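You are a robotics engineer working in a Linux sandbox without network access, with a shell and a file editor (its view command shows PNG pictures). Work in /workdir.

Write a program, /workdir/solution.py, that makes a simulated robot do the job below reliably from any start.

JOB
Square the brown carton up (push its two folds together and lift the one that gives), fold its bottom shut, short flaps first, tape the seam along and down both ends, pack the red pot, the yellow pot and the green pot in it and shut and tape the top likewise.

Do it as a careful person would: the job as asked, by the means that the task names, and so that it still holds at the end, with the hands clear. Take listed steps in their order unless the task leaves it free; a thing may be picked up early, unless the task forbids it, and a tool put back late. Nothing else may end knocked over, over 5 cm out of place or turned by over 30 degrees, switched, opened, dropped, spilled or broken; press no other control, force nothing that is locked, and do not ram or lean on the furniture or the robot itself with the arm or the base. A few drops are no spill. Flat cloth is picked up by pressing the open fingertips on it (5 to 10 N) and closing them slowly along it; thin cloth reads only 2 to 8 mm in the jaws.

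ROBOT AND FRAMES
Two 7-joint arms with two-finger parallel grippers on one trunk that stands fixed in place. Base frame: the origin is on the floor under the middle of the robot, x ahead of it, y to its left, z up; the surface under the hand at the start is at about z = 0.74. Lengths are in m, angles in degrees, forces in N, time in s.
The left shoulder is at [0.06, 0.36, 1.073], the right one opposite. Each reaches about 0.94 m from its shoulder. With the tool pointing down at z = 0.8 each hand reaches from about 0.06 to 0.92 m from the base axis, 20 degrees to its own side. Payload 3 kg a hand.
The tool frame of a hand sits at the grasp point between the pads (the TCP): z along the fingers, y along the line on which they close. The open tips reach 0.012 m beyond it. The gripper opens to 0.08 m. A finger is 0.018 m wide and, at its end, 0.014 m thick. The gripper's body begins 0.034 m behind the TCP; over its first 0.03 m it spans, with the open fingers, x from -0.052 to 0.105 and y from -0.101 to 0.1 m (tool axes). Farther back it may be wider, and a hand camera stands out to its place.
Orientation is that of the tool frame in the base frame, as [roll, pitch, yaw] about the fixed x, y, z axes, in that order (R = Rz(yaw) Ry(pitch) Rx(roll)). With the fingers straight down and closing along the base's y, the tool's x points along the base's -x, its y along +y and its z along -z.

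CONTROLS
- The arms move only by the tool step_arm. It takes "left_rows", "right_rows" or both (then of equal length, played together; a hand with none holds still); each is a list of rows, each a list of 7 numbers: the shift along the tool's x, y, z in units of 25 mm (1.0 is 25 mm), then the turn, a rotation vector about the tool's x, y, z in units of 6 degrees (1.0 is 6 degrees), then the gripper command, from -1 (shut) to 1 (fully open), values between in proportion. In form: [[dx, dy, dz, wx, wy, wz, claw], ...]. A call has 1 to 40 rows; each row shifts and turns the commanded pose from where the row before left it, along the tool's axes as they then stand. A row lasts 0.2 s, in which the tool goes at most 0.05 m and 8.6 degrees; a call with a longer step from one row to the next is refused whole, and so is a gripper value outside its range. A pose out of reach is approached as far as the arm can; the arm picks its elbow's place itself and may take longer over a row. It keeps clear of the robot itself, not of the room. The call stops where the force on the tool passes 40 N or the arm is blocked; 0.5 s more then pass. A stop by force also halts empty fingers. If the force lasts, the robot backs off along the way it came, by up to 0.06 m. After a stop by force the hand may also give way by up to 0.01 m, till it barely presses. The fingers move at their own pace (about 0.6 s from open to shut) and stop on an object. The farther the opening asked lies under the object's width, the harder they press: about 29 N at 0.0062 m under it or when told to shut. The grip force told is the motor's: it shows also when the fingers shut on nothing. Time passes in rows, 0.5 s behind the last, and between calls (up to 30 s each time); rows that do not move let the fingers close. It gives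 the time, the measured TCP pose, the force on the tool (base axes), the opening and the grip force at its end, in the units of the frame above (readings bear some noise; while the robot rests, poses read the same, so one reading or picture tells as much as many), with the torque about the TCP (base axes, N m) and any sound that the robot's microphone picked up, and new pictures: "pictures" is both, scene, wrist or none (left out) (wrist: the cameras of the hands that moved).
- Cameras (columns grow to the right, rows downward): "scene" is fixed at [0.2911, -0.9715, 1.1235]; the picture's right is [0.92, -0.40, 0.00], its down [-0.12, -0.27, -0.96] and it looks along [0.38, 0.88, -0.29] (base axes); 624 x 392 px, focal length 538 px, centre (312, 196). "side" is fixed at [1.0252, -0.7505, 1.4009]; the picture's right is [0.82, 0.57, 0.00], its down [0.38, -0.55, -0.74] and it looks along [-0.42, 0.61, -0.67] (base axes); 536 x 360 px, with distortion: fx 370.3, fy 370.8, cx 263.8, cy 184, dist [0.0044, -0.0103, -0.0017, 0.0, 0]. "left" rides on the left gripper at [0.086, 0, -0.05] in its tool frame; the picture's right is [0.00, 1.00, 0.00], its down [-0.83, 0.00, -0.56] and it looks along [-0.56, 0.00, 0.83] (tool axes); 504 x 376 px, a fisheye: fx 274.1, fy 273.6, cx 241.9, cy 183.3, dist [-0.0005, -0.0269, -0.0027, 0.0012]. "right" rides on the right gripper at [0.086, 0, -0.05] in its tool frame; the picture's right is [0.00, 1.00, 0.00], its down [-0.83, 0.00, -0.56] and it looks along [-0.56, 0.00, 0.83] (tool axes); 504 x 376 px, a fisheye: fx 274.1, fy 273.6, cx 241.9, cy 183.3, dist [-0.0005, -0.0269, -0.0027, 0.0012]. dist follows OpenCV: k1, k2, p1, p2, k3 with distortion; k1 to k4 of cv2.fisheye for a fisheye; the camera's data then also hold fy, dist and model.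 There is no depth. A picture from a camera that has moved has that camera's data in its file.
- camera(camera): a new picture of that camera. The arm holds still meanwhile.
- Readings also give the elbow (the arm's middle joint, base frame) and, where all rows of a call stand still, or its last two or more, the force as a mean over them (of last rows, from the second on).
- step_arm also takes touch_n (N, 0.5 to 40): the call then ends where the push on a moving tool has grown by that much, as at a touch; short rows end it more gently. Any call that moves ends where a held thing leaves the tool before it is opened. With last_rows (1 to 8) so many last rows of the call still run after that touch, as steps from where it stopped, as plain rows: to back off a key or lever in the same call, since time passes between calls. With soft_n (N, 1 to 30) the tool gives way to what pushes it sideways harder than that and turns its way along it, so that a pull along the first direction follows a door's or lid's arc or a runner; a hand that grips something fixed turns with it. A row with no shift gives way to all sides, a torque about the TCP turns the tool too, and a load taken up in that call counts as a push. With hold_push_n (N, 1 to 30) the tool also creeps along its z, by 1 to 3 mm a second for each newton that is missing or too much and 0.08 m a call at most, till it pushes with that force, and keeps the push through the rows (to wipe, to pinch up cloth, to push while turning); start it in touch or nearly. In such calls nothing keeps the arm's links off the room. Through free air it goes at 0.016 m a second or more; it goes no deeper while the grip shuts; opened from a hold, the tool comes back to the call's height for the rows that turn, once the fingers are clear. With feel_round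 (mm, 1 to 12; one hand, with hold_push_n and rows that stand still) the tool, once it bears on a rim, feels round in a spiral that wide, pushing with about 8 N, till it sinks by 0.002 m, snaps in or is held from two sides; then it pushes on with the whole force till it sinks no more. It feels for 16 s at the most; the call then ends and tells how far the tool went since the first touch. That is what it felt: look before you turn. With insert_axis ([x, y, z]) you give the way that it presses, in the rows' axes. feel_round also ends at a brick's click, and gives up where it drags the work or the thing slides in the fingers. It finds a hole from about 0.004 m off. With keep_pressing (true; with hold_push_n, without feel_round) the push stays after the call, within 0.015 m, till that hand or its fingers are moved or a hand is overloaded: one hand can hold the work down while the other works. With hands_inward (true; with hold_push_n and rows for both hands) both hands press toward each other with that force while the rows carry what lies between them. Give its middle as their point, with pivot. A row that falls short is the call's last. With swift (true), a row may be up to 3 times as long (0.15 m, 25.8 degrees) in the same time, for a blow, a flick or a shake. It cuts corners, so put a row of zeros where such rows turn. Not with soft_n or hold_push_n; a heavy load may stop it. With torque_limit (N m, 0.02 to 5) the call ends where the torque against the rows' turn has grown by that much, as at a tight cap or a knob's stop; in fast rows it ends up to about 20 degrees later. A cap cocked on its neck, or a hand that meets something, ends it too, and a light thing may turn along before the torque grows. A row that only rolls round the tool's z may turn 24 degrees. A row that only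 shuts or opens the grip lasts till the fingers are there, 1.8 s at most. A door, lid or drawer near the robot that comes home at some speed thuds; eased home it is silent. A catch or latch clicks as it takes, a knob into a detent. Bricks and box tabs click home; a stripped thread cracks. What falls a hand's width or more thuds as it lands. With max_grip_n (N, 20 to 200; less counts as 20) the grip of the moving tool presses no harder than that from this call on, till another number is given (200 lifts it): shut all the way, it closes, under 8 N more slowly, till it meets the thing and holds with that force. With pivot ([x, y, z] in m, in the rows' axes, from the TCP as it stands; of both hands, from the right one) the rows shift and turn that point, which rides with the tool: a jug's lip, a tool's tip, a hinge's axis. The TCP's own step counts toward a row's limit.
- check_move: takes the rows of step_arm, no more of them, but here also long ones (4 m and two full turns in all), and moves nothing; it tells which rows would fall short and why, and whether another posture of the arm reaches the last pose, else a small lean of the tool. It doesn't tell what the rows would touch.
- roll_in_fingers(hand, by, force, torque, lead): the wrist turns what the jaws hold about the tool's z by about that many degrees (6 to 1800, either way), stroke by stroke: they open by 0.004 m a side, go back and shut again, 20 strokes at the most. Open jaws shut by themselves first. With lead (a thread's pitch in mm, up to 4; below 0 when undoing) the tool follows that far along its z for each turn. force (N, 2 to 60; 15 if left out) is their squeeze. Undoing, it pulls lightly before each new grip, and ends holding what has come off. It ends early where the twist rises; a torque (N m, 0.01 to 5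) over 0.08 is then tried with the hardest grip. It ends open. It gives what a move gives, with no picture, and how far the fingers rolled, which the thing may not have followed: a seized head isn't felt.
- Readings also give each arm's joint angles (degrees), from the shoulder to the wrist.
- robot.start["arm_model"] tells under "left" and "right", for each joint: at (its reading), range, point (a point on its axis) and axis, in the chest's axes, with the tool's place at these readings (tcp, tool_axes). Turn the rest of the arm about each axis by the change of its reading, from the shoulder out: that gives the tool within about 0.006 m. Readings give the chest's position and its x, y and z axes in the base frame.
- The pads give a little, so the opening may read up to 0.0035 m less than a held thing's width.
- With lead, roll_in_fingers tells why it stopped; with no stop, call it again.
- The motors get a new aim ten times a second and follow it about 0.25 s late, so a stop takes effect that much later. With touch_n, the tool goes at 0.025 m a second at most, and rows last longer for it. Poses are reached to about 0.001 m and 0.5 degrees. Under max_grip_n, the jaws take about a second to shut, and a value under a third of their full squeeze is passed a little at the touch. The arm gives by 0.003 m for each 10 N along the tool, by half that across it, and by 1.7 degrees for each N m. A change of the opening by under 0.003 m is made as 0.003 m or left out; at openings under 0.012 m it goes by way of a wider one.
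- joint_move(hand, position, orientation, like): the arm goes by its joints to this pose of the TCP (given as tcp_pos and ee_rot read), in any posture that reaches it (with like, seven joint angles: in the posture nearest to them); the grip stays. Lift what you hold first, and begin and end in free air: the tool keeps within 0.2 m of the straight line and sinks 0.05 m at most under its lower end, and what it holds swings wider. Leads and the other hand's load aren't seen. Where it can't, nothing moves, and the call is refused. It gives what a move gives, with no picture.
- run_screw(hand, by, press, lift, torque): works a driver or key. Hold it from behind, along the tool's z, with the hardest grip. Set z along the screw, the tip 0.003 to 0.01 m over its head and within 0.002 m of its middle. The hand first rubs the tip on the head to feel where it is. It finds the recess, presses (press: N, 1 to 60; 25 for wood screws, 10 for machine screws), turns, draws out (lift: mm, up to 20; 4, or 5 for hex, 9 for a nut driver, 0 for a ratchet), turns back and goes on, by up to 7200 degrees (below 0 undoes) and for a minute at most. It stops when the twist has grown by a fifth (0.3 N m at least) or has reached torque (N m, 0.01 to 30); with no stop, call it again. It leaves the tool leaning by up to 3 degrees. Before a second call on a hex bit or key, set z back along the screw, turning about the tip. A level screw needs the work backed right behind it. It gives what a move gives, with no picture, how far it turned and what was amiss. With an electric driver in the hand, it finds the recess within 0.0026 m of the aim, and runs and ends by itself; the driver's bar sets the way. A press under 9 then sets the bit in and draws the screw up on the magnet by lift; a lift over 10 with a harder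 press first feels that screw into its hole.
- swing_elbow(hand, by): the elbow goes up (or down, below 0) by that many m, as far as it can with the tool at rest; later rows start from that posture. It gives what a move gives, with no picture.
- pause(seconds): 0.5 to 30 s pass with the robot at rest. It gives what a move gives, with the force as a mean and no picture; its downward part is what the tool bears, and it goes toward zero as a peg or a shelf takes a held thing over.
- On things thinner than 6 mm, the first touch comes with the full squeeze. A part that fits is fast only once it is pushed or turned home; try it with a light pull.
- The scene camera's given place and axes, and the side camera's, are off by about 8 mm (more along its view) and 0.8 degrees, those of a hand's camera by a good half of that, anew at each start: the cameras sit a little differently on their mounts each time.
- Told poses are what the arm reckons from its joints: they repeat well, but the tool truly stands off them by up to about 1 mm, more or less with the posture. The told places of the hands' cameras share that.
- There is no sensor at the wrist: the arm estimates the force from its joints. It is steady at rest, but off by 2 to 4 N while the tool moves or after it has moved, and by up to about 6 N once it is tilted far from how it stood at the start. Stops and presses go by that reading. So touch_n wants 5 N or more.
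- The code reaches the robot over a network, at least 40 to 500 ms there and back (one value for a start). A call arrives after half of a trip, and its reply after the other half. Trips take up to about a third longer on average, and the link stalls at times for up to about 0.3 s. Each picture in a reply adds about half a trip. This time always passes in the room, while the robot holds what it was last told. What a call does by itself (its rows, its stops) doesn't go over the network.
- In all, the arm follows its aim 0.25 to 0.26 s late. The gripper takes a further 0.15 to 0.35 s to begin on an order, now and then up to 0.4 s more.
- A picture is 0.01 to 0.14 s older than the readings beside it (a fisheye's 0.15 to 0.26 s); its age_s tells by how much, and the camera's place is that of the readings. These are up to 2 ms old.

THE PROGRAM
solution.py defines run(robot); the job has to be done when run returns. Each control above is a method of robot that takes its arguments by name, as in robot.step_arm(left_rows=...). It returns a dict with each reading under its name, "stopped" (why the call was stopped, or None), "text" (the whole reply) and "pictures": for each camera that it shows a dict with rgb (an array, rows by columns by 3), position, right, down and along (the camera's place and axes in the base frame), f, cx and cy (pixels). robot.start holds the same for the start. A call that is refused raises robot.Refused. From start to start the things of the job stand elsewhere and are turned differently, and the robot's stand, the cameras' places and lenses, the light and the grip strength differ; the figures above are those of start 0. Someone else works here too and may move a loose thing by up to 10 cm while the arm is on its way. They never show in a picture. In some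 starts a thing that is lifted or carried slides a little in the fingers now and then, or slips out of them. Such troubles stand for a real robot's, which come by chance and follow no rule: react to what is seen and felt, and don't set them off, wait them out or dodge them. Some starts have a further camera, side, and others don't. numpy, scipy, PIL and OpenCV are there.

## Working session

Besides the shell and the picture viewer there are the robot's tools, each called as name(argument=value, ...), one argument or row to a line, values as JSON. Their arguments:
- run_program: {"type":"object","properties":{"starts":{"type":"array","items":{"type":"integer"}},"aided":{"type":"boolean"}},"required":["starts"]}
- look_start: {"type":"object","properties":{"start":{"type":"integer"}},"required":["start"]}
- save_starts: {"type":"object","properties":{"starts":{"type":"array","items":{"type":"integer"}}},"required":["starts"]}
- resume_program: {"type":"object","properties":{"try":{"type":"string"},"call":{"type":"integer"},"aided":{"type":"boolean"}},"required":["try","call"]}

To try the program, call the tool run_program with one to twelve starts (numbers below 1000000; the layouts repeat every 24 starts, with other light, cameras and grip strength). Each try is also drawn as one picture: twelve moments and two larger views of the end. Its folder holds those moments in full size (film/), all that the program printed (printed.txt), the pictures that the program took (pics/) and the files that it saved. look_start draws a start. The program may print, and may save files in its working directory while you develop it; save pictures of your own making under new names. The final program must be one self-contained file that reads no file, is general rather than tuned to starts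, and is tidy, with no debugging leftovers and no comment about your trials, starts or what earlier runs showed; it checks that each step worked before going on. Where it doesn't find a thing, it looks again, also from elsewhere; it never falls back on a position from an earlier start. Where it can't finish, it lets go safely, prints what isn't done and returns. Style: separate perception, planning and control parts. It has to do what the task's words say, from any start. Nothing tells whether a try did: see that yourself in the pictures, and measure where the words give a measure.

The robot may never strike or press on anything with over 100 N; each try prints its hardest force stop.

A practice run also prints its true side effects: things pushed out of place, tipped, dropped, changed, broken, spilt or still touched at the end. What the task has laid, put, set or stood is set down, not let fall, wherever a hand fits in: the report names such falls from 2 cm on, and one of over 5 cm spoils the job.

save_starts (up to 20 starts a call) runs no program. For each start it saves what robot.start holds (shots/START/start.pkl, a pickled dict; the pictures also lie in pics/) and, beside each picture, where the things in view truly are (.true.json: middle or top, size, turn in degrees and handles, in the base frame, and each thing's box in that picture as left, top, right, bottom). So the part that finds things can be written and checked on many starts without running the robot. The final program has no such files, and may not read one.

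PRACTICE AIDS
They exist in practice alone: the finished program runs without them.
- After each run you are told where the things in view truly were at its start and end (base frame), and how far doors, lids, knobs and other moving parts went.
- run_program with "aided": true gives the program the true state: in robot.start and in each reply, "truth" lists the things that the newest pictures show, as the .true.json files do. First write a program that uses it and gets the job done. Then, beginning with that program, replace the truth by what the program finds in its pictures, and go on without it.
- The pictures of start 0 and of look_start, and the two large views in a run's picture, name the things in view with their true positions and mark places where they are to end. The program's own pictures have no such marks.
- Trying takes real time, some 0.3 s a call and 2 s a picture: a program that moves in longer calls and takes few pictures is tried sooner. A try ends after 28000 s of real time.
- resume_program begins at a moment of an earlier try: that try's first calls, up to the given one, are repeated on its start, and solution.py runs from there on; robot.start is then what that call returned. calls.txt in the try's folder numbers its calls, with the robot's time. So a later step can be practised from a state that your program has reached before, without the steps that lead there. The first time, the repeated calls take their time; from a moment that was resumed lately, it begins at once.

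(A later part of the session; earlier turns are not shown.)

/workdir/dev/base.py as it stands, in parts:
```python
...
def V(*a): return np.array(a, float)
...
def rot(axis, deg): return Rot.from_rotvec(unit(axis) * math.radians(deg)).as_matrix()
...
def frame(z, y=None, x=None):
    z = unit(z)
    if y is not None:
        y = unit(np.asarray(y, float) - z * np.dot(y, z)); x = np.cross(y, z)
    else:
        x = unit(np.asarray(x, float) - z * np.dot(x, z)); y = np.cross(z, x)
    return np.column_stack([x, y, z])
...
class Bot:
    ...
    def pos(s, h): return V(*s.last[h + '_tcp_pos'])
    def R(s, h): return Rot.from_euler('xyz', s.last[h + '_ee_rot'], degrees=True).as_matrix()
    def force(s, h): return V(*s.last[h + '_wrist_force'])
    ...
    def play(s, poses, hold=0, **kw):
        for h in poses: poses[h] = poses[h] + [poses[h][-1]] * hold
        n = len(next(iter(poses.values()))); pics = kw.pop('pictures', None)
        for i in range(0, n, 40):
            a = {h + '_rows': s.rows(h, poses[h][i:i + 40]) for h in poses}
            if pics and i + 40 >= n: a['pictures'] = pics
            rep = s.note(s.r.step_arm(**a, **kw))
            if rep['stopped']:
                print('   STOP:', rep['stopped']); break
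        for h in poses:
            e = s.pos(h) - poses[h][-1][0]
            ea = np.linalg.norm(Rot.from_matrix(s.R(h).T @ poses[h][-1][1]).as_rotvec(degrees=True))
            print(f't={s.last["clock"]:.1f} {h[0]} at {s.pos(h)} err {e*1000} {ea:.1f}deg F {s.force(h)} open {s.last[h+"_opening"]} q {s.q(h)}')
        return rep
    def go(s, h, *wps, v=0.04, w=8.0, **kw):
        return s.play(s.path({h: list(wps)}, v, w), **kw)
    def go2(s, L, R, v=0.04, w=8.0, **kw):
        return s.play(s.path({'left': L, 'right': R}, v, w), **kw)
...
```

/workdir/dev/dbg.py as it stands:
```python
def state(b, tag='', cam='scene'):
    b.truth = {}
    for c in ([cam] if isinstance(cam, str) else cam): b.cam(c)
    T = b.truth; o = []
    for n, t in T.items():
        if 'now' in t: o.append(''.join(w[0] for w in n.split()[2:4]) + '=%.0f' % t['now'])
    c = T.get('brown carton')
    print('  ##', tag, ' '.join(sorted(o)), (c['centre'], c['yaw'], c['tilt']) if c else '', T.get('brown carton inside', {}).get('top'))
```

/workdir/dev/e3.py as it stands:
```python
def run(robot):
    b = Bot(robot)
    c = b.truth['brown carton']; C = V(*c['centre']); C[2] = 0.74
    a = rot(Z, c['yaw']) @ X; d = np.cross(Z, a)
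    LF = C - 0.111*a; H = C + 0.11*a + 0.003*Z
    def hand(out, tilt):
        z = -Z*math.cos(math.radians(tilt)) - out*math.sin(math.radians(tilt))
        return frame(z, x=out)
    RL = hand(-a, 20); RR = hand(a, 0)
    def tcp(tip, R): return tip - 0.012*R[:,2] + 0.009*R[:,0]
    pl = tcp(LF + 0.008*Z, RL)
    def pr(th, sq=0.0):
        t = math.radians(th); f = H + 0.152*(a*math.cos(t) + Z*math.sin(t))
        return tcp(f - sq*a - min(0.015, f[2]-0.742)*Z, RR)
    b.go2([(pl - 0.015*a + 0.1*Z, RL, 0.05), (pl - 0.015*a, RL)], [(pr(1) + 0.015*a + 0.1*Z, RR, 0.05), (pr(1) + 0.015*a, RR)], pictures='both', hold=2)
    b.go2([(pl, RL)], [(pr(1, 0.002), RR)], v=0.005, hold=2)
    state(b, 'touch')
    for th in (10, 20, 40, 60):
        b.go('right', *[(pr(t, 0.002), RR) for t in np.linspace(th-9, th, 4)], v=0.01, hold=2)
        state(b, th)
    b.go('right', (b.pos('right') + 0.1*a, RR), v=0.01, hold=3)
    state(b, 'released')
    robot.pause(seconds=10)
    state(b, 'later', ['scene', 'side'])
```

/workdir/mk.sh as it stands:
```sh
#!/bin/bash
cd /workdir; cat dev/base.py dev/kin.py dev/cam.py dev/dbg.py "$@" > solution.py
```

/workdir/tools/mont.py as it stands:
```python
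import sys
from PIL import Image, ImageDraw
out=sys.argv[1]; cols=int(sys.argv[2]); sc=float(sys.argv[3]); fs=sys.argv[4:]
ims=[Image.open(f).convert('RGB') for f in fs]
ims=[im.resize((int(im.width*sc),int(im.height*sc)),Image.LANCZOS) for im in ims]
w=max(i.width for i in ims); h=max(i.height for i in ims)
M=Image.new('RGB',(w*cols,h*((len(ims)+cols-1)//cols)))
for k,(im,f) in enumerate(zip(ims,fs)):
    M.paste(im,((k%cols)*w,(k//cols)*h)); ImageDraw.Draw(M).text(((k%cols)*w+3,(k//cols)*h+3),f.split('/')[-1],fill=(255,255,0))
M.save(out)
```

run_program(
  starts=[17],
  aided=true,
)

```text
start 17: the program ran to its end; ended at 29 s after 16 calls; force stops 1, the hardest at 40 N; side effects: mail pot3 is still touched; picture: runs/006_start17/film.png
truly, at the start (base frame, m): brown carton middle [0.671, -0.167, 0.742], turned -92.0 degrees; red pot middle [0.55, 0.119, 0.76], turned -1.0 degrees; brown carton inside top [0.626, -0.165, 0.818], turned -92.0 degrees; yellow pot middle [0.502, -0.014, 0.76], turned 105.0 degrees; green pot middle [0.699, 0.071, 0.76], turned -85.0 degrees; brown carton back bottom flap middle [0.576, -0.313, 0.751], turned to 0.0 degrees (shut 90.0, open 0.0); brown carton right bottom flap middle [0.578, -0.348, 0.744], turned to -0.0 degrees (shut 90.0, open 0.0); brown carton back wall middle [0.665, -0.316, 0.751], turned to 178.0 degrees (shut 90.0, open 0.0); brown carton right wall middle [0.663, -0.352, 0.744], turned to 2.0 degrees (shut 90.0, open 0.0); brown carton front bottom flap middle [0.582, -0.163, 0.742], turned to 0.0 degrees (shut 90.0, open 0.0); brown carton left bottom flap middle [0.588, -0.128, 0.748], turned to 0.0 degrees (shut 90.0, open 0.0); brown carton left wall middle [0.672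, -0.132, 0.748], turned to 2.0 degrees (shut 90.0, open 0.0); brown carton back top flap middle [0.754, -0.32, 0.751], turned to 0.0 degrees (shut 90.0, open 0.0); brown carton right top flap middle [0.748, -0.355, 0.744], turned to -0.0 degrees (shut 90.0, open 0.0); brown carton front top flap middle [0.76, -0.17, 0.742], turned to 0.0 degrees (shut 90.0, open 0.0); red tape gun middle [0.668, -0.556, 0.769], turned -3.0 degrees
truly, at the end (base frame, m): brown carton middle [0.671, -0.165, 0.742], turned -92.0 degrees; red pot middle [0.55, 0.119, 0.76], turned -1.0 degrees; brown carton inside top [0.626, -0.163, 0.818], turned -92.0 degrees; yellow pot middle [0.502, -0.014, 0.76], turned 105.0 degrees; green pot middle [0.702, 0.057, 0.76], turned -85.0 degrees; brown carton left wall middle [0.672, -0.13, 0.748], turned to 2.0 degrees (shut 90.0, open 0.0); brown carton left top flap middle [0.757, -0.133, 0.748], turned to 0.0 degrees (shut 90.0, open 0.0); brown carton left bottom flap middle [0.587, -0.127, 0.748], turned to 0.0 degrees (shut 90.0, open 0.0); red tape gun middle [0.668, -0.556, 0.769], turned -3.0 degrees; brown carton front top flap middle [0.76, -0.169, 0.742], turned to 0.0 degrees (shut 90.0, open 0.0); brown carton front bottom flap middle [0.582, -0.162, 0.742], turned to 0.0 degrees (shut 90.0, open 0.0); brown carton right wall middle [0.664, -0.35, 0.744], turned to 2.0 degrees (shut 90.0, open 0.0); brown carton right top flap middle [0.748, -0.353, 0.744], turned to -0.0 degrees (shut 90.0, open 0.0); brown carton back wall middle [0.665, -0.315, 0.751], turned to 178.0 degrees (shut 90.0, open 0.0); brown carton right bottom flap middle [0.579, -0.347, 0.744], turned to -0.0 degrees (shut 90.0, open 0.0); brown carton back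 top flap middle [0.754, -0.318, 0.751], turned to 0.0 degrees (shut 90.0, open 0.0)
truly, parts that move: brown carton back bottom flap turns from 90 (shut) to 0 (open) degrees: 0 at the start, 0 to 0 on the way, 0 at the end; brown carton right bottom flap turns from 90 (shut) to 0 (open) degrees: -0 at the start, -0 to -0 on the way, -0 at the end; brown carton back wall turns from 90 (shut) to 0 (open) degrees: 178 at the start, 178 to 178 on the way, 178 at the end; brown carton right wall turns from 90 (shut) to 0 (open) degrees: 2 at the start, 2 to 2 on the way, 2 at the end; brown carton front bottom flap turns from 90 (shut) to 0 (open) degrees: 0 at the start, 0 to 0 on the way, 0 at the end; brown carton left bottom flap turns from 90 (shut) to 0 (open) degrees: 0 at the start, 0 to 0 on the way, 0 at the end; brown carton left wall turns from 90 (shut) to 0 (open) degrees: 2 at the start, 2 to 2 on the way, 2 at the end; brown carton back top flap turns from 90 (shut) to 0 (open) degrees: 0 at the start, 0 to 0 on the way, 0 at the end
   STOP: stopped in row 17 (left hand): the force on the tool passed its limit at 40 N (the readings are from after the stop); the commanded pose is now the measured one
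t=3.9 l at [ 0.6759 -0.0274  0.7653] err [0.0643 1.1229 9.1019] 0.8deg F [-1.7 -1.8 -1.5] open 0.0499 q [ 10.7  56.2  23.   87.5  -1.3  31.6 -67.8]
t=3.9 r at [ 0.6598 -0.4526  0.7597] err [-1.2196  0.2026  5.7   ] 0.4deg F [ 0.9 -4.  -0.6] open 0.0499 q [-11.   39.3   2.1 112.2  -3.2  28.8 -94.6]
t=5.8 l at [ 0.6777 -0.0431  0.7632] err [2.3878 0.4138 7.0019] 1.8deg F [-2.6  2.4 10.5] open 0.0499 q [ 13.5  57.5  21.5  84.6  -2.4  32.2 -66. ]
t=5.8 r at [ 0.6622 -0.4365  0.7551] err [ 0.5872 -0.687   1.1   ] 0.2deg F [-1.2 -1.9  1. ] open 0.0499 q [-10.   40.    2.6 112.1  -3.1  27.9 -93.2]
  ## touch bb=0 bt=0 bw=178 fb=0 ft=0 lb=0 lt=0 lw=2 rb=-0 rw=2 ([0.671, -0.167, 0.742], -92.0, 0) [0.626, -0.165, 0.818]
t=7.8 r at [ 0.6614 -0.4329  0.7662] err [-0.2926  0.6283 -0.1945] 0.3deg F [ 1.  -2.3 -2.1] open 0.0499 q [ -9.4  38.4   2.4 112.6  -3.4  29.3 -92.5]
  ## 10 bb=0 bt=0 bw=178 fb=0 ft=0 lb=0 lt=0 lw=2 rb=-0 rw=2 ([0.671, -0.165, 0.742], -92.0, 0) [0.626, -0.163, 0.818]
t=9.8 r at [ 0.6619 -0.427   0.7918] err [-0.0319 -0.325  -0.1871] 0.5deg F [-1.7 -0.7  0.9] open 0.0499 q [ -9.7  35.    3.2 113.9  -3.2  31.1 -92.8]
  ## 20 bb=0 bt=0 bw=178 ft=0 lb=0 lt=0 lw=2 rb=-0 rt=-0 rw=2 ([0.671, -0.165, 0.742], -92.0, 0) [0.626, -0.163, 0.818]
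t=12.2 r at [ 0.6627 -0.4001  0.8379] err [-0.1531  0.1966  0.1963] 0.3deg F [ 1.1 -3.   1.2] open 0.0499 q [ -7.4  29.2   3.7 115.3  -3.4  35.7 -89.3]
  ## 40 bb=0 bt=0 bw=178 fb=0 ft=0 lb=0 lt=0 lw=2 rb=-0 rt=-0 rw=2 ([0.671, -0.165, 0.742], -92.0, 0) [0.626, -0.163, 0.818]
t=14.6 r at [ 0.6643 -0.3593  0.8718] err [0.0356 0.5824 0.1641] 0.2deg F [-0.9 -2.3 -0.1] open 0.0499 q [ -4.6  25.4   4.8 115.4  -3.5  39.4 -85.4]
  ## 60 bb=0 bt=0 bw=178 fb=0 ft=0 lb=0 lt=0 lw=2 rb=-0 rt=-0 rw=2 ([0.671, -0.165, 0.742], -92.0, 0) [0.626, -0.163, 0.818]
t=17.9 r at [ 0.661  -0.4592  0.8714] err [ 0.1899  0.0391 -0.4   ] 0.4deg F [-0.3 -1.3  0.3] open 0.0499 q [-12.8  25.9   3.5 114.5  -2.   39.4 -96. ]
  ## released bt=0 bw=178 fb=0 ft=0 lb=0 lt=0 lw=2 rb=-0 rt=-0 rw=2 ([0.671, -0.165, 0.742], -92.0, 0) [0.626, -0.163, 0.818]
  ## later bt=0 bw=178 fb=0 ft=0 lb=0 lt=0 lw=2 rb=-0 rt=-0 rw=2 ([0.671, -0.165, 0.742], -92.0, 0) [0.626, -0.163, 0.818]
```

run_program(
  starts=[6],
  aided=true,
)

```text
start 6: the program ran to its end; ended at 31 s after 16 calls; force stops 0; side effects: none; picture: runs/007_start6/film.png
truly, at the start (base frame, m): brown carton middle [0.62, -0.145, 0.742], turned -90.0 degrees; red pot middle [0.74, 0.18, 0.76], turned 10.0 degrees; brown carton inside top [0.575, -0.145, 0.818], turned -90.0 degrees; yellow pot middle [0.798, 0.011, 0.76], turned -132.0 degrees; green pot middle [0.5, 0.101, 0.76], turned 128.0 degrees; brown carton back wall middle [0.62, -0.295, 0.751], turned to 178.0 degrees (shut 90.0, open 0.0); brown carton back top flap middle [0.709, -0.295, 0.751], turned to 0.0 degrees (shut 90.0, open 0.0); brown carton right wall middle [0.62, -0.33, 0.744], turned to 2.0 degrees (shut 90.0, open 0.0); brown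 carton back bottom flap middle [0.531, -0.295, 0.751], turned to 0.0 degrees (shut 90.0, open 0.0); brown carton right top flap middle [0.705, -0.33, 0.744], turned to -0.0 degrees (shut 90.0, open 0.0); brown carton right bottom flap middle [0.535, -0.33, 0.744], turned to -0.0 degrees (shut 90.0, open 0.0); brown carton left wall middle [0.62, -0.11, 0.748], turned to 2.0 degrees (shut 90.0, open 0.0); brown carton front top flap middle [0.709, -0.145, 0.742], turned to 0.0 degrees (shut 90.0, open 0.0); brown carton front bottom flap middle [0.531, -0.145, 0.742], turned to 0.0 degrees (shut 90.0, open 0.0); brown carton left top flap middle [0.705, -0.11, 0.748], turned to 0.0 degrees (shut 90.0, open 0.0); brown carton left bottom flap middle [0.535, -0.11, 0.748], turned to 0.0 degrees (shut 90.0, open 0.0)
truly, at the end (base frame, m): brown carton middle [0.62, -0.144, 0.742], turned -90.0 degrees; red pot middle [0.74, 0.18, 0.76], turned 10.0 degrees; brown carton inside top [0.576, -0.144, 0.818], turned -90.0 degrees; yellow pot middle [0.798, 0.011, 0.76], turned -132.0 degrees; green pot middle [0.5, 0.101, 0.76], turned 128.0 degrees; brown carton left wall middle [0.62, -0.109, 0.748], turned to 2.0 degrees (shut 90.0, open 0.0); brown carton left bottom flap middle [0.535, -0.108, 0.748], turned to 0.0 degrees (shut 90.0, open 0.0); brown carton left top flap middle [0.705, -0.109, 0.748], turned to 0.0 degrees (shut 90.0, open 0.0); brown carton front bottom flap middle [0.531, -0.143, 0.742], turned to 0.0 degrees (shut 90.0, open 0.0); brown carton front top flap middle [0.709, -0.144, 0.742], turned to 0.0 degrees (shut 90.0, open 0.0); red tape gun middle [0.639, -0.556, 0.769], turned 10.0 degrees; brown carton right wall middle [0.62, -0.329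, 0.744], turned to 2.0 degrees (shut 90.0, open 0.0); brown carton right top flap middle [0.705, -0.329, 0.744], turned to -0.0 degrees (shut 90.0, open 0.0); brown carton right bottom flap middle [0.535, -0.328, 0.744], turned to -0.0 degrees (shut 90.0, open 0.0); brown carton back wall middle [0.62, -0.294, 0.751], turned to 178.0 degrees (shut 90.0, open 0.0); brown carton back top flap middle [0.709, -0.294, 0.751], turned to 0.0 degrees (shut 90.0, open 0.0)
truly, parts that move: brown carton back wall turns from 90 (shut) to 0 (open) degrees: 178 at the start, 178 to 178 on the way, 178 at the end; brown carton back top flap turns from 90 (shut) to 0 (open) degrees: 0 at the start, 0 to 0 on the way, 0 at the end; brown carton right wall turns from 90 (shut) to 0 (open) degrees: 2 at the start, 2 to 2 on the way, 2 at the end; brown carton back bottom flap turns from 90 (shut) to 0 (open) degrees: 0 at the start, 0 to 0 on the way, 0 at the end; brown carton right top flap turns from 90 (shut) to 0 (open) degrees: -0 at the start, -0 to -0 on the way, -0 at the end; brown carton right bottom flap turns from 90 (shut) to 0 (open) degrees: -0 at the start, -0 to -0 on the way, -0 at the end; brown carton left wall turns from 90 (shut) to 0 (open) degrees: 2 at the start, 2 to 2 on the way, 2 at the end; brown carton front top flap turns from 90 (shut) to 0 (open) degrees: 0 at the start, 0 to 0 on the way, 0 at the end
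t=4.1 l at [ 0.6194 -0.0067  0.7562] err [-0.6    -0.2615  0.0019] 0.1deg F [-0.3 -1.   0.2] open 0.05 q [ 12.3  48.2  20.3 104.1   8.6  21.1 -72.9]
t=4.1 r at [ 0.6193 -0.4311  0.7531] err [-0.7    -0.1232 -0.9   ] 0.1deg F [-0.1 -0.9  0.7] open 0.05 q [-12.5  35.7   4.6 121.6  -7.1  22.9 -92.3]
t=6.3 l at [ 0.62  -0.021  0.756] err [ 0.      0.4385 -0.1981] 0.1deg F [-0.7 -0.8  0.7] open 0.05 q [ 13.9  49.2  19.8 102.2   8.2  21.7 -71.4]
t=6.3 r at [ 0.6204 -0.4136  0.7543] err [0.4    0.3768 0.3   ] 0.2deg F [ 0.5 -0.2  0.4] open 0.05 q [-10.9  35.4   4.7 121.8  -7.3  22.9 -90.4]
  ## touch bb=0 bt=0 bw=178 ft=0 lb=0 lt=0 lw=2 rb=-0 rt=-0 rw=2 ([0.62, -0.145, 0.742], -90.0, 0) [0.575, -0.145, 0.818]
t=8.6 r at [ 0.6197 -0.4119  0.7668] err [-0.3    -0.2092  0.4055] 0.3deg F [1.3 0.1 0.1] open 0.05 q [-11.2  33.7   5.2 122.4  -6.9  24.5 -90.3]
  ## 10 bb=0 bt=0 bw=178 fb=0 lb=0 lt=0 lw=2 rb=-0 rt=-0 rw=2 ([0.62, -0.144, 0.742], -90.0, 0) [0.576, -0.144, 0.818]
t=10.8 r at [ 0.6202 -0.405   0.7923] err [ 0.2    -0.1667  0.3129] 0.3deg F [-0.9  0.4 -1.4] open 0.05 q [-11.1  30.1   5.9 123.4  -6.5  27.  -89.9]
  ## 20 bb=0 bt=0 bw=178 fb=0 lb=0 lt=0 lw=2 rb=-0 rt=-0 rw=2 ([0.62, -0.144, 0.742], -90.0, 0) [0.576, -0.144, 0.818]
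t=13.4 r at [ 0.6192 -0.3782  0.8372] err [-0.8     0.2388 -0.5037] 0.4deg F [-0.2 -0.5  0.1] open 0.05 q [ -9.5  23.7   7.4 125.2  -6.   31.2 -87.9]
  ## 40 bb=0 bt=0 bw=178 fb=0 ft=0 lb=0 lt=0 lw=2 rb=-0 rt=-0 rw=2 ([0.62, -0.144, 0.742], -90.0, 0) [0.576, -0.144, 0.818]
t=16.1 r at [ 0.6206 -0.3388  0.8718] err [ 0.6    -0.8     0.1641] 0.2deg F [0.  0.1 0.2] open 0.05 q [ -7.2  19.7   9.2 125.1  -4.9  35.5 -84.4]
  ## 60 bb=0 bt=0 bw=178 fb=0 ft=0 lb=0 lt=0 lw=2 rb=-0 rt=-0 rw=2 ([0.62, -0.144, 0.742], -90.0, 0) [0.576, -0.144, 0.818]
t=19.7 r at [ 0.6202 -0.4382  0.8715] err [-0.4  0.6 -0.3] 0.2deg F [1.3 0.5 1.3] open 0.05 q [-15.   20.2   6.9 124.1  -3.7  35.8 -95.4]
  ## released bt=0 bw=178 fb=0 ft=0 lb=0 lt=0 lw=2 rb=-0 rt=-0 rw=2 ([0.62, -0.144, 0.742], -90.0, 0) [0.576, -0.144, 0.818]
  ## later bt=0 bw=178 fb=0 ft=0 lb=0 lt=0 lw=2 rb=-0 rt=-0 rw=2 ([0.62, -0.144, 0.742], -90.0, 0) [0.576, -0.144, 0.818]
```

```bash
cd /workdir; python3 - <<'E'
s=open('dev/e3.py').read()
s=s.replace("""    b.go2([(pl, RL)], [(pr(1, 0.002), RR)], v=0.005, hold=2)
    state(b, 'touch')
""","""    b.go('left', (pl, RL), v=0.005)
    b.go('right', (pr(1, 0.02), RR), v=0.001, touch_n=6)
    state(b, 'touch')
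    off = np.dot(pr(1) - b.pos('right'), a); print('off', off, b.force('left'), b.force('right'))
    H = H - off*a
""").replace("pr(t, 0.002)","pr(t, 0.0005)")
open('dev/e3.py','w').write(s)
E
./mk.sh dev/e3.py
```

```text
(no output)
```

resume_program(
  try="007_start6",
  call=1,
  aided=true,
)

```text
start 6: the program ran to its end; ended at 40 s after 17 calls; force stops 0; side effects: mail carton left is still touched; picture: runs/008_start6/film.png
truly, at the start (base frame, m): brown carton middle [0.62, -0.145, 0.742], turned -90.0 degrees; red pot middle [0.74, 0.18, 0.76], turned 10.0 degrees; brown carton inside top [0.575, -0.145, 0.818], turned -90.0 degrees; yellow pot middle [0.798, 0.011, 0.76], turned -132.0 degrees; green pot middle [0.5, 0.101, 0.76], turned 128.0 degrees; brown carton back wall middle [0.62, -0.295, 0.751], turned to 178.0 degrees (shut 90.0, open 0.0); brown carton back top flap middle [0.709, -0.295, 0.751], turned to 0.0 degrees (shut 90.0, open 0.0); brown carton right wall middle [0.62, -0.33, 0.744], turned to 2.0 degrees (shut 90.0, open 0.0); brown carton back bottom flap middle [0.531, -0.295, 0.751], turned to 0.0 degrees (shut 90.0, open 0.0); brown carton right top flap middle [0.705, -0.33, 0.744], turned to -0.0 degrees (shut 90.0, open 0.0); brown carton right bottom flap middle [0.535, -0.33, 0.744], turned to -0.0 degrees (shut 90.0, open 0.0); brown carton left wall middle [0.62, -0.11, 0.748], turned to 2.0 degrees (shut 90.0, open 0.0); brown carton front top flap middle [0.709, -0.145, 0.742], turned to 0.0 degrees (shut 90.0, open 0.0); brown carton front bottom flap middle [0.531, -0.145, 0.742], turned to 0.0 degrees (shut 90.0, open 0.0); brown carton left top flap middle [0.705, -0.11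, 0.748], turned to 0.0 degrees (shut 90.0, open 0.0); brown carton left bottom flap middle [0.535, -0.11, 0.748], turned to 0.0 degrees (shut 90.0, open 0.0)
truly, at the end (base frame, m): brown carton middle [0.621, -0.137, 0.742], turned -90.0 degrees; red pot middle [0.74, 0.18, 0.76], turned 10.0 degrees; brown carton inside top [0.576, -0.137, 0.818], turned -90.0 degrees; yellow pot middle [0.798, 0.011, 0.76], turned -132.0 degrees; green pot middle [0.5, 0.101, 0.76], turned 128.0 degrees; brown carton left wall middle [0.621, -0.102, 0.748], turned to 2.0 degrees (shut 90.0, open 0.0); brown carton left bottom flap middle [0.536, -0.101, 0.748], turned to 0.0 degrees (shut 90.0, open 0.0); brown carton left top flap middle [0.706, -0.102, 0.748], turned to 0.0 degrees (shut 90.0, open 0.0); brown carton front bottom flap middle [0.532, -0.137, 0.742], turned to 0.0 degrees (shut 90.0, open 0.0); brown carton front top flap middle [0.71, -0.137, 0.742], turned to 0.0 degrees (shut 90.0, open 0.0); red tape gun middle [0.639, -0.556, 0.769], turned 10.0 degrees; brown carton right wall middle [0.621, -0.322, 0.744], turned to 2.0 degrees (shut 90.0, open 0.0); brown carton right bottom flap middle [0.536, -0.322, 0.744], turned to -0.0 degrees (shut 90.0, open 0.0); brown carton back wall middle [0.621, -0.287, 0.751], turned to 178.0 degrees (shut 90.0, open 0.0); brown carton right top flap middle [0.706, -0.322, 0.744], turned to -0.0 degrees (shut 90.0, open 0.0); brown carton back bottom flap middle [0.532, -0.286, 0.751], turned to 0.0 degrees (shut 90.0, open 0.0)
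truly, parts that move: brown carton back wall turns from 90 (shut) to 0 (open) degrees: 178 at the start, 178 to 178 on the way, 178 at the end; brown carton back top flap turns from 90 (shut) to 0 (open) degrees: 0 at the start, 0 to 0 on the way, 0 at the end; brown carton right wall turns from 90 (shut) to 0 (open) degrees: 2 at the start, 2 to 2 on the way, 2 at the end; brown carton back bottom flap turns from 90 (shut) to 0 (open) degrees: 0 at the start, 0 to 0 on the way, 0 at the end; brown carton right top flap turns from 90 (shut) to 0 (open) degrees: -0 at the start, -0 to -0 on the way, -0 at the end; brown carton right bottom flap turns from 90 (shut) to 0 (open) degrees: -0 at the start, -0 to -0 on the way, -0 at the end; brown carton left wall turns from 90 (shut) to 0 (open) degrees: 2 at the start, 2 to 2 on the way, 2 at the end; brown carton front top flap turns from 90 (shut) to 0 (open) degrees: 0 at the start, 0 to 0 on the way, 0 at the end
t=6.7 l at [ 0.6202 -0.006   0.7563] err [0.2    0.4385 0.1019] 0.1deg F [-0.7 -0.4 -0.3] open 0.05 q [ 12.5  48.2  20.  104.    9.1  21.2 -73.3]
t=6.7 r at [ 0.6196 -0.4308  0.7546] err [-0.4     0.1768  0.6   ] 0.1deg F [0.1 0.3 1.7] open 0.05 q [-13.3  35.6   5.4 121.5  -7.6  23.4 -92. ]
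t=8.6 l at [ 0.6203 -0.0211  0.7559] err [ 0.3     0.3385 -0.2981] 0.1deg F [-0.6  0.4 -0.9] open 0.05 q [ 14.2  49.1  19.5 102.1   8.7  21.8 -71.7]
   STOP: stopped in row 28 (right hand): the force on the tool changed by as much as was asked; the commanded pose now lies on the row's line, as far along as the tool got
t=14.8 r at [ 0.6203 -0.4062  0.7553] err [  0.3    -10.2232   1.3   ] 0.1deg F [-0.1  0.4  0.8] open 0.05 q [-11.   35.3   5.5 121.9  -7.9  23.2 -89.3]
  ## touch bb=0 bw=178 fb=0 ft=0 lb=0 lt=0 lw=2 rb=-0 rt=-0 rw=2 ([0.621, -0.137, 0.742], -90.0, 0) [0.576, -0.137, 0.818]
off 0.009776849663771459 [-1.   0.3 -0.4] [-0.1  0.4  0.8]
t=17.1 r at [ 0.6196 -0.4039  0.7654] err [-0.4    -0.4861 -0.9945] 0.1deg F [-0.4  0.4 -0.7] open 0.05 q [-11.1  33.8   5.9 122.5  -7.7  24.2 -89.1]
  ## 10 bb=0 bt=0 bw=178 fb=0 ft=0 lb=0 lt=0 lw=2 rb=-0 rt=-0 rw=2 ([0.621, -0.136, 0.742], -90.0, 0) [0.576, -0.136, 0.818]
t=19.3 r at [ 0.6203 -0.3961  0.792 ] err [0.3    0.4564 0.0129] 0.1deg F [ 0.1 -0.4  0.3] open 0.05 q [-11.   30.1   6.7 123.6  -7.2  26.8 -88.8]
  ## 20 bb=0 bt=0 bw=178 fb=0 ft=0 lb=0 lt=0 lw=2 rb=-0 rt=-0 rw=2 ([0.621, -0.136, 0.742], -90.0, 0) [0.576, -0.136, 0.818]
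t=21.9 r at [ 0.6195 -0.3705  0.8378] err [-0.5    -0.3381  0.0963] 0.3deg F [ 0.2 -0.3  0.2] open 0.05 q [ -9.5  23.7   8.1 125.3  -6.6  31.1 -86.5]
  ## 40 bb=0 bt=0 bw=178 fb=0 ft=0 lb=0 lt=0 lw=2 rb=-0 rt=-0 rw=2 ([0.621, -0.136, 0.742], -90.0, 0) [0.576, -0.136, 0.818]
t=24.6 r at [ 0.6205 -0.3294  0.8719] err [0.5    0.3232 0.2641] 0.2deg F [-0.2  0.1 -0.1] open 0.05 q [ -7.   19.8  10.  124.9  -5.6  35.8 -83.1]
  ## 60 bb=0 bt=0 bw=178 fb=0 ft=0 lb=0 lt=0 lw=2 rb=-0 rt=-0 rw=2 ([0.621, -0.137, 0.742], -90.0, 0) [0.576, -0.137, 0.818]
t=28.2 r at [ 0.6199 -0.429   0.8719] err [-0.6  0.4  0. ] 0.2deg F [0.4 0.7 0.3] open 0.05 q [-14.8  20.    7.7 124.2  -4.3  36.1 -94.1]
  ## released bb=0 bw=178 fb=0 ft=0 lb=0 lt=0 lw=2 rb=-0 rt=-0 rw=2 ([0.621, -0.137, 0.742], -90.0, 0) [0.576, -0.137, 0.818]
  ## later bb=0 bw=178 fb=0 ft=0 lb=0 lt=0 lw=2 rb=-0 rt=-0 rw=2 ([0.621, -0.137, 0.742], -90.0, 0) [0.576, -0.137, 0.818]
```

```bash
cd /workdir; head -8 runs/008_start6/calls.txt; cat > dev/e4.py <<'E'
def run(robot):
    b = Bot(robot)
    state(b, 'start')
    a = -Y
    RR = b.R('right'); p0 = b.pos('right')
    def pr(th, sq=0.0):
        t = math.radians(th); t0 = math.radians(2)
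        p = p0 + 0.152*(a*(math.cos(t)-math.cos(t0)) + Z*(math.sin(t)-math.sin(t0))) - sq*a
        p[2] = max(p0[2], p[2] - 0.008)
        return p
    b.go('right', (pr(2, 0.003), RR), v=0.001, hold=2)
    print(b.force('left'))
    prev = 2
    for th in (10, 20, 40, 60):
        b.go('right', *[(pr(t, 0.003), RR) for t in np.linspace(prev, th, 6)], v=0.01, hold=2); prev = th
        state(b, th); print(b.force('left'))
    b.go('right', (b.pos('right') + 0.1*a, RR), v=0.01, hold=3)
    state(b, 'released')
    robot.pause(seconds=10)
    state(b, 'later', ['scene', 'side'])
E
./mk.sh dev/e4.py
```

```text
1 4.1 s step_arm
2 6.7 s step_arm
3 8.6 s step_arm
4 14.8 s step_arm
5 15.0 s camera
6 17.1 s step_arm
7 17.3 s camera
8 19.3 s step_arm
```

resume_program(
  try="008_start6",
  call=4,
  aided=true,
)

```text
start 6: the program ran to its end; ended at 44 s after 15 calls; force stops 1, the hardest at 42 N; side effects: none; picture: runs/009_start6/film.png
truly, at the start (base frame, m): brown carton middle [0.62, -0.145, 0.742], turned -90.0 degrees; red pot middle [0.74, 0.18, 0.76], turned 10.0 degrees; brown carton inside top [0.575, -0.145, 0.818], turned -90.0 degrees; yellow pot middle [0.798, 0.011, 0.76], turned -132.0 degrees; green pot middle [0.5, 0.101, 0.76], turned 128.0 degrees; brown carton back wall middle [0.62, -0.295, 0.751], turned to 178.0 degrees (shut 90.0, open 0.0); brown carton back top flap middle [0.709, -0.295, 0.751], turned to 0.0 degrees (shut 90.0, open 0.0); brown carton right wall middle [0.62, -0.33, 0.744], turned to 2.0 degrees (shut 90.0, open 0.0); brown carton back bottom flap middle [0.531, -0.295, 0.751], turned to 0.0 degrees (shut 90.0, open 0.0); brown carton right top flap middle [0.705, -0.33, 0.744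], turned to -0.0 degrees (shut 90.0, open 0.0); brown carton right bottom flap middle [0.535, -0.33, 0.744], turned to -0.0 degrees (shut 90.0, open 0.0); brown carton left wall middle [0.62, -0.11, 0.748], turned to 2.0 degrees (shut 90.0, open 0.0); brown carton front top flap middle [0.709, -0.145, 0.742], turned to 0.0 degrees (shut 90.0, open 0.0); brown carton front bottom flap middle [0.531, -0.145, 0.742], turned to 0.0 degrees (shut 90.0, open 0.0); brown carton left top flap middle [0.705, -0.11, 0.748], turned to 0.0 degrees (shut 90.0, open 0.0); brown carton left bottom flap middle [0.535, -0.11, 0.748], turned to 0.0 degrees (shut 90.0, open 0.0)
truly, at the end (base frame, m): brown carton middle [0.623, -0.089, 0.742], turned -90.0 degrees; red pot middle [0.74, 0.18, 0.76], turned 10.0 degrees; brown carton inside top [0.578, -0.089, 0.819], turned -90.0 degrees; yellow pot middle [0.798, 0.011, 0.76], turned -132.0 degrees; green pot middle [0.5, 0.101, 0.76], turned 128.0 degrees; brown carton left wall middle [0.623, -0.054, 0.748], turned to 2.0 degrees (shut 90.0, open 0.0); brown carton left top flap middle [0.708, -0.054, 0.748], turned to 0.1 degrees (shut 90.0, open 0.0); brown carton left bottom flap middle [0.538, -0.054, 0.748], turned to 0.1 degrees (shut 90.0, open 0.0); brown carton front top flap middle [0.712, -0.089, 0.742], turned to 0.1 degrees (shut 90.0, open 0.0); brown carton front bottom flap middle [0.534, -0.089, 0.742], turned to -0.0 degrees (shut 90.0, open 0.0); red tape gun middle [0.639, -0.556, 0.769], turned 10.0 degrees; brown carton right wall middle [0.622, -0.274, 0.744], turned to 2.0 degrees (shut 90.0, open 0.0); brown carton right bottom flap middle [0.537, -0.274, 0.744], turned to 0.0 degrees (shut 90.0, open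 0.0); brown carton back wall middle [0.622, -0.239, 0.751], turned to 178.0 degrees (shut 90.0, open 0.0); brown carton right top flap middle [0.707, -0.274, 0.744], turned to 0.0 degrees (shut 90.0, open 0.0); brown carton back top flap middle [0.711, -0.239, 0.751], turned to 0.4 degrees (shut 90.0, open 0.0)
truly, parts that move: brown carton back wall turns from 90 (shut) to 0 (open) degrees: 178 at the start, 178 to 178 on the way, 178 at the end; brown carton back top flap turns from 90 (shut) to 0 (open) degrees: 0 at the start, 0 to 0.4 on the way, 0.4 at the end; brown carton right wall turns from 90 (shut) to 0 (open) degrees: 2 at the start, 2 to 2 on the way, 2 at the end; brown carton back bottom flap turns from 90 (shut) to 0 (open) degrees: 0 at the start, 0 to 0.4 on the way, 0.4 at the end; brown carton right top flap turns from 90 (shut) to 0 (open) degrees: -0 at the start, -0 to -0 on the way, 0 at the end; brown carton right bottom flap turns from 90 (shut) to 0 (open) degrees: -0 at the start, -0 to -0 on the way, 0 at the end; brown carton left wall turns from 90 (shut) to 0 (open) degrees: 2 at the start, 2 to 2 on the way, 2 at the end; brown carton front top flap turns from 90 (shut) to 0 (open) degrees: 0 at the start, 0 to 0.1 on the way, 0.1 at the end
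  ## start bb=0 bt=0 bw=178 fb=0 ft=0 lb=0 lt=0 lw=2 rb=-0 rw=2 ([0.621, -0.137, 0.742], -90.0, 0) [0.576, -0.137, 0.818]
t=16.9 r at [ 0.6201 -0.4042  0.7553] err [-0.2 -1.1  0. ] 0.1deg F [ 0.  -2.6  0.5] open 0.05 q [-10.7  35.3   5.4 122.   -7.9  23.2 -89. ]
[-0.5  2.2  0.4]
t=19.2 r at [ 0.6207 -0.4018  0.7675] err [ 0.4    -0.9166 -0.8898] 0.1deg F [-0.1 -5.   0.5] open 0.05 q [-10.7  33.6   5.8 122.5  -7.8  24.4 -88.8]
  ## 10 bb=0 bt=0 bw=178 fb=0 ft=0 lb=0 lt=0 lw=2 rb=-0 rw=2 ([0.621, -0.133, 0.745], -90.0, 2) [0.576, -0.131, 0.822]
[-0.9  3.7  1.6]
t=21.8 r at [ 0.6201 -0.3959  0.7944] err [-0.2    -1.8741  0.4177] 0.2deg F [ 0.5 -8.3  0.2] open 0.05 q [-10.7  29.7   6.5 123.7  -7.4  27.  -88.3]
  ## 20 bb=0 bt=0 bw=178 fb=0 ft=0 lb=0 lt=0 lw=2 rb=-0 rt=-0 rw=2 ([0.621, -0.129, 0.753], -90.0, 6) [0.577, -0.121, 0.83]
[-0.9  6.5  3.6]
t=25.4 r at [ 0.6206 -0.3729  0.8421] err [ 0.3    -5.2687  2.401 ] 0.3deg F [  0.  -19.5   4.8] open 0.05 q [-10.1  23.4   8.5 124.8  -6.   32.3 -86.9]
  ## 40 bb=0 bt=0 bw=178 fb=0 ft=0 lb=0 lt=0 lw=2 rb=-0 rt=-0 rw=2 ([0.622, -0.113, 0.767], -90.0, 14) [0.578, -0.095, 0.842]
[-0.5 13.  10.1]
   STOP: stopped in row 10 (right hand): the force on the tool passed its limit at 42 N (the readings are from after the stop); the commanded pose is now the measured one
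t=28.4 r at [ 0.6213 -0.3482  0.8688] err [  1.     -21.0074  -4.8311] 0.8deg F [0.1 0.  1.4] open 0.05 q [ -8.   20.1   9.1 125.   -6.5  35.4 -83.7]
  ## 60 bb=0 bt=0 bw=178 fb=-0 ft=0 lb=0 lt=0 lw=2 rb=0 rt=0 rw=2 ([0.623, -0.089, 0.742], -90.0, 0) [0.578, -0.089, 0.819]
[-1.3 -0.1  1. ]
t=32.0 r at [ 0.6209 -0.4488  0.8689] err [-0.4 -0.6  0.1] 0.5deg F [-1.4  1.1 -0.7] open 0.05 q [-16.3  20.9   7.2 123.5  -4.5  35.9 -95.5]
  ## released bt=0 bw=178 fb=-0 ft=0 lb=0 lt=0 lw=2 rb=0 rt=0 rw=2 ([0.623, -0.089, 0.742], -90.0, 0) [0.578, -0.089, 0.819]
  ## later bt=0 bw=178 fb=-0 ft=0 lb=0 lt=0 lw=2 rb=0 rt=0 rw=2 ([0.623, -0.089, 0.742], -90.0, 0) [0.578, -0.089, 0.819]
```

```bash
cd /workdir; cat > dev/e5.py <<'E'
def run(robot):
    b = Bot(robot); b.quiet = True
    def hand(out, tilt):
        z = -Z*math.cos(math.radians(tilt)) - out*math.sin(math.radians(tilt))
        return frame(z, x=out)
    for tl, tr, hl, hr in [(0, 0, 0.001, 0.001), (15, 15, 0.003, 0.008), (-15, -15, 0.001, 0.001)]:
        state(b, 'trial %s' % ((tl, tr, hl, hr),), ['scene', 'right'])
        c = b.truth['brown carton']; C = V(*c['centre']); C[2] = 0.74
        a = rot(Z, c['yaw']) @ X
        LF = C - 0.11*a; RF = C + 0.26*a
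        RL = hand(-a, tl); RR = hand(a, tr)
        def tcp(tip, R, t): return tip - 0.012*R[:,2] + 0.009*R[:,0] + 0.018*max(0, R[2,0]*-1)*Z*0 + (0.018*abs(math.sin(math.radians(t)))*0.5)*Z
        pl = tcp(LF + hl*Z, RL, tl); pr = tcp(RF + hr*Z, RR, tr)
        b.go2([(pl - 0.012*a + 0.05*Z, RL, 0.05), (pl - 0.012*a, RL)], [(pr + 0.012*a + 0.05*Z, RR, 0.05), (pr + 0.012*a, RR)], hold=2, v=0.02)
        b.go('left', (pl + 0.002*a, RL), v=0.005)
        b.go('right', (pr - 0.02*a, RR), v=0.002, touch_n=6)
        p = b.pos('right'); print('gap', np.dot(p - b.pos('left'), a), b.pos('left'), p)
        for dz in (0, 0.003, 0.006, 0.012, 0.02):
            p[2] = pr[2] + dz
            for k in range(4):
                b.go('right', (p, RR), v=0.002, hold=1)
                F = -np.dot(b.force('left'), a)
                if abs(F - 33) < 3: break
                p = p - a*np.clip((33 - F)*0.00028, -0.003, 0.004)
            state(b, 'dz %.3f F %s %s gap %.4f' % (dz, b.force('left'), b.force('right'), np.dot(b.pos('right') - b.pos('left'), a)))
        b.go2([(b.pos('left') - 0.02*a, RL), (b.pos('left') - 0.02*a + 0.1*Z, RL)], [(b.pos('right') + 0.02*a, RR), (b.pos('right') + 0.02*a + 0.1*Z, RR)], v=0.02)
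E
python3 - <<'E'
s=open('/workdir/dev/base.py').read()
s=s.replace("        for h in poses:\n            e =","        for h in ([] if getattr(s, 'quiet', 0) else poses):\n            e =").replace("print('   STOP:', rep['stopped'])","print('   STOP:', rep['stopped'][:95])")
open('/workdir/dev/base.py','w').write(s)
E
./mk.sh dev/e5.py
```

```text
(no output)
```

resume_program(
  try="007_start6",
  call=1,
  aided=true,
)

```text
start 6: the program ran to its end; ended at 105 s after 77 calls; force stops 1, the hardest at 40 N; side effects: none; picture: runs/010_start6/film.png
truly, at the start (base frame, m): brown carton middle [0.62, -0.145, 0.742], turned -90.0 degrees; red pot middle [0.74, 0.18, 0.76], turned 10.0 degrees; brown carton inside top [0.575, -0.145, 0.818], turned -90.0 degrees; yellow pot middle [0.798, 0.011, 0.76], turned -132.0 degrees; green pot middle [0.5, 0.101, 0.76], turned 128.0 degrees; brown carton back wall middle [0.62, -0.295, 0.751], turned to 178.0 degrees (shut 90.0, open 0.0); brown carton back top flap middle [0.709, -0.295, 0.751], turned to 0.0 degrees (shut 90.0, open 0.0); brown carton right wall middle [0.62, -0.33, 0.744], turned to 2.0 degrees (shut 90.0, open 0.0); brown carton back bottom flap middle [0.531, -0.295, 0.751], turned to 0.0 degrees (shut 90.0, open 0.0); brown carton right top flap middle [0.705, -0.33, 0.744], turned to -0.0 degrees (shut 90.0, open 0.0); brown carton right bottom flap middle [0.535, -0.33, 0.744], turned to -0.0 degrees (shut 90.0, open 0.0); brown carton left wall middle [0.62, -0.11, 0.748], turned to 2.0 degrees (shut 90.0, open 0.0); brown carton front top flap middle [0.709, -0.145, 0.742], turned to 0.0 degrees (shut 90.0, open 0.0); brown carton front bottom flap middle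 [0.531, -0.145, 0.742], turned to 0.0 degrees (shut 90.0, open 0.0); brown carton left top flap middle [0.705, -0.11, 0.748], turned to 0.0 degrees (shut 90.0, open 0.0); brown carton left bottom flap middle [0.535, -0.11, 0.748], turned to 0.0 degrees (shut 90.0, open 0.0)
truly, at the end (base frame, m): brown carton middle [0.622, -0.091, 0.742], turned -90.0 degrees; red pot middle [0.74, 0.18, 0.76], turned 10.0 degrees; brown carton inside top [0.577, -0.091, 0.818], turned -90.0 degrees; yellow pot middle [0.798, 0.011, 0.76], turned -132.0 degrees; green pot middle [0.5, 0.101, 0.76], turned 128.0 degrees; brown carton left wall middle [0.622, -0.055, 0.748], turned to 2.0 degrees (shut 90.0, open 0.0); brown carton right wall middle [0.622, -0.276, 0.744], turned to 2.0 degrees (shut 90.0, open 0.0); brown carton left top flap middle [0.707, -0.056, 0.748], turned to 0.0 degrees (shut 90.0, open 0.0); brown carton left bottom flap middle [0.537, -0.055, 0.748], turned to 0.0 degrees (shut 90.0, open 0.0); brown carton back wall middle [0.622, -0.24, 0.751], turned to 178.0 degrees (shut 90.0, open 0.0); brown carton right bottom flap middle [0.537, -0.275, 0.745], turned to 0.3 degrees (shut 90.0, open 0.0); brown carton right top flap middle [0.707, -0.276, 0.744], turned to 0.0 degrees (shut 90.0, open 0.0); brown carton front top flap middle [0.711, -0.091, 0.742], turned to 0.2 degrees (shut 90.0, open 0.0); brown carton front bottom flap middle [0.533, -0.09, 0.742], turned to 0.4 degrees (shut 90.0, open 0.0); brown carton back bottom flap middle [0.533, -0.24, 0.751], turned to 0.0 degrees (shut 90.0, open 0.0); brown carton back top flap middle [0.711, -0.241, 0.751], turned to 0.1 degrees (shut 90.0, open 0.0)
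truly, parts that move: brown carton back wall turns from 90 (shut) to 0 (open) degrees: 178 at the start, 168.4 to 178 on the way, 178 at the end; brown carton back top flap turns from 90 (shut) to 0 (open) degrees: 0 at the start, 0 to 0.1 on the way, 0.1 at the end; brown carton right wall turns from 90 (shut) to 0 (open) degrees: 2 at the start, 2 to 11.7 on the way, 2 at the end; brown carton back bottom flap turns from 90 (shut) to 0 (open) degrees: 0 at the start, 0 to 0 on the way, 0 at the end; brown carton right top flap turns from 90 (shut) to 0 (open) degrees: -0 at the start, -0.1 to 0.1 on the way, 0 at the end; brown carton right bottom flap turns from 90 (shut) to 0 (open) degrees: -0 at the start, -0 to 0.3 on the way, 0.3 at the end; brown carton left wall turns from 90 (shut) to 0 (open) degrees: 2 at the start, 2 to 11.7 on the way, 2 at the end; brown carton front top flap turns from 90 (shut) to 0 (open) degrees: 0 at the start, 0 to 0.2 on the way, 0.2 at the end
]
  ## trial (15, 15, 0.003, 0.008) bt=0 bw=178 fb=0 ft=0 lb=0 lt=0 lw=2 rb=-0 rt=-0 rw=2 ([0.62, -0.126, 0.742], -90.0, 0) [0.575, -0.126, 0.818]
   STOP: stopped in row 6 (right hand): the force on the tool changed by as much as was asked; the comma
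gap 0.3967 [ 0.6204 -0.0061  0.7542] [ 0.6232 -0.4028  0.7663]
  ## dz 0.000 F [0.3 4.  8.3] [  0.4 -11.8  13.9] gap 0.3891 bb=0 bt=0 bw=178 fb=0 ft=0 lb=0 lt=0 lw=2 rb=0 rt=0 rw=2 ([0.621, -0.125, 0.745], -90.0, 2) [0.577, -0.127, 0.822]
  ## dz 0.003 F [0.2 5.4 8.7] [-1.5 -8.  12.3] gap 0.3715 bb=0 bt=0 bw=178 fb=0 ft=0 lb=0 lt=0 lw=2 rb=0 rt=0 rw=2 ([0.621, -0.125, 0.745], -90.0, 2) [0.577, -0.127, 0.821]
  ## dz 0.006 F [1.3 4.2 4.3] [-0.1 -3.   5. ] gap 0.3548 bb=0 bt=0 bw=178 fb=0 ft=0 lb=0 lt=0 lw=2 rb=0 rt=0 rw=2 ([0.621, -0.126, 0.743], -90.0, 1) [0.576, -0.127, 0.82]
  ## dz 0.012 F [ 1.  -0.9  0.9] [0.8 0.9 0. ] gap 0.3364 bb=0 bt=0 bw=178 fb=0 ft=0 lb=0 lt=0 lw=2 rb=0 rt=0 rw=2 ([0.621, -0.128, 0.742], -90.0, 0) [0.576, -0.128, 0.818]
  ## dz 0.020 F [ 0.9 -0.9  0.9] [ 0.2 -0.3  0.4] gap 0.3205 bb=0 bt=0 bw=178 fb=0 ft=0 lb=0 lt=0 lw=2 rb=0 rt=0 rw=2 ([0.621, -0.128, 0.742], -90.0, 0) [0.576, -0.128, 0.818]
  ## trial (-15, -15, 0.001, 0.001) bb=0 bt=0 bw=178 fb=0 ft=0 lb=0 lt=0 lw=2 rb=0 rt=0 rw=2 ([0.621, -0.128, 0.742], -90.0, 0) [0.576, -0.128, 0.818]
   STOP: stopped in row 8 (right hand): the force on the tool changed by as much as was asked; the comma
gap 0.3841 [ 0.6216 -0.0116  0.7571] [ 0.6212 -0.3957  0.7568]
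  ## dz 0.000 F [-0.4 15.2  4.2] [  1.7 -19.3   1.8] gap 0.3827 bb=0 bt=0 bw=178 fb=0 ft=0 lb=0 lt=0 lw=2 rb=0 rt=0 rw=2 ([0.622, -0.12, 0.742], -90.0, 0) [0.577, -0.12, 0.818]
  ## dz 0.003 F [-1.7 32.9  9.2] [  1.6 -37.1   0.3] gap 0.3825 bb=0 bt=0 bw=178 fb=0 ft=0 lb=0 lt=0 lw=2 rb=0 rt=0 rw=2 ([0.623, -0.111, 0.743], -90.0, 1) [0.579, -0.11, 0.82]
   STOP: stopped in row 3 (right hand): the force on the tool passed its limit at 40 N (the readings are
  ## dz 0.006 F [-0.9 17.4  6. ] [  1.2 -21.5   1.9] gap 0.3813 bb=0 bt=0 bw=178 fb=0 ft=0 lb=-0 lt=0 lw=2 rb=0 rt=0 rw=2 ([0.624, -0.101, 0.742], -91.0, 0) [0.579, -0.101, 0.818]
  ## dz 0.012 F [-2.3 30.4  9.7] [  3.7 -34.6   1. ] gap 0.3806 bb=0 bt=0 bw=178 fb=0 ft=0 lb=-0 lt=0 lw=2 rb=0 rt=0 rw=2 ([0.625, -0.094, 0.743], -91.0, 1) [0.58, -0.092, 0.82]
  ## dz 0.020 F [-2.6 32.9 10.3] [  4.3 -37.5   1.6] gap 0.3801 bb=0 bt=0 bw=178 fb=0 ft=0 lb=-0 lt=0 lw=2 rb=0 rt=0 rw=2 ([0.625, -0.093, 0.746], -91.0, 2) [0.58, -0.089, 0.823]
```

```bash
cd /workdir; head -8 runs/010_start6/printed.txt; python3 tools/mont.py v/b.png 2 1.2 $(ls runs/010_start6/pics/*_scene.png | sed -n '3p;7p;9p;16p')
```

```text
  ## trial (0, 0, 0.001, 0.001) bb=0 bt=0 bw=178 fb=0 lb=0 lt=0 lw=2 rb=-0 rt=-0 rw=2 ([0.62, -0.145, 0.742], -90.0, 0) [0.575, -0.145, 0.818]
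   STOP: stopped in row 9 (right hand): the force on the tool changed by as much as was asked; the comma
gap 0.3877 [ 0.6201 -0.0256  0.7523] [ 0.6203 -0.4133  0.7532]
  ## dz 0.000 F [-1.5 15.1  2.2] [  0.1 -19.    1.4] gap 0.3870 bb=0 bt=0 bw=178 fb=0 ft=0 lb=0 lt=0 lw=2 rb=0 rt=-0 rw=2 ([0.62, -0.136, 0.742], -90.0, 0) [0.576, -0.136, 0.818]
  ## dz 0.003 F [-1.  32.6  5.1] [  0.5 -35.    1.1] gap 0.3869 bb=0 bt=0 bw=177 fb=0 ft=0 lb=0 lt=0 lw=3 rb=0 rt=-0 rw=3 ([0.621, -0.127, 0.742], -90.0, 0) [0.576, -0.127, 0.818]
  ## dz 0.006 F [-1.  34.4  5.5] [  1.1 -37.4   2. ] gap 0.3867 bb=0 bt=0 bw=176 fb=0 ft=0 lb=0 lt=0 lw=4 rb=0 rt=-0 rw=4 ([0.621, -0.126, 0.742], -90.0, 0) [0.576, -0.126, 0.818]
  ## dz 0.012 F [-0.9 35.1  5.9] [  1.8 -37.    1.9] gap 0.3861 bb=0 bt=0 bw=173 fb=0 ft=0 lb=0 lt=0 lw=7 rb=0 rt=-0 rw=7 ([0.62, -0.126, 0.742], -90.0, 0) [0.576, -0.126, 0.818]
  ## dz 0.020 F [-0.8 34.9  5.7] [ -0.5 -33.7   4.3] gap 0.3846 bb=0 bt=0 bw=168 fb=0 ft=0 lb=0 lt=0 lw=12 rb=0 rt=-0 rw=12 ([0.62, -0.126, 0.742], -90.0, 0) [0.576, -0.126, 0.818]
```

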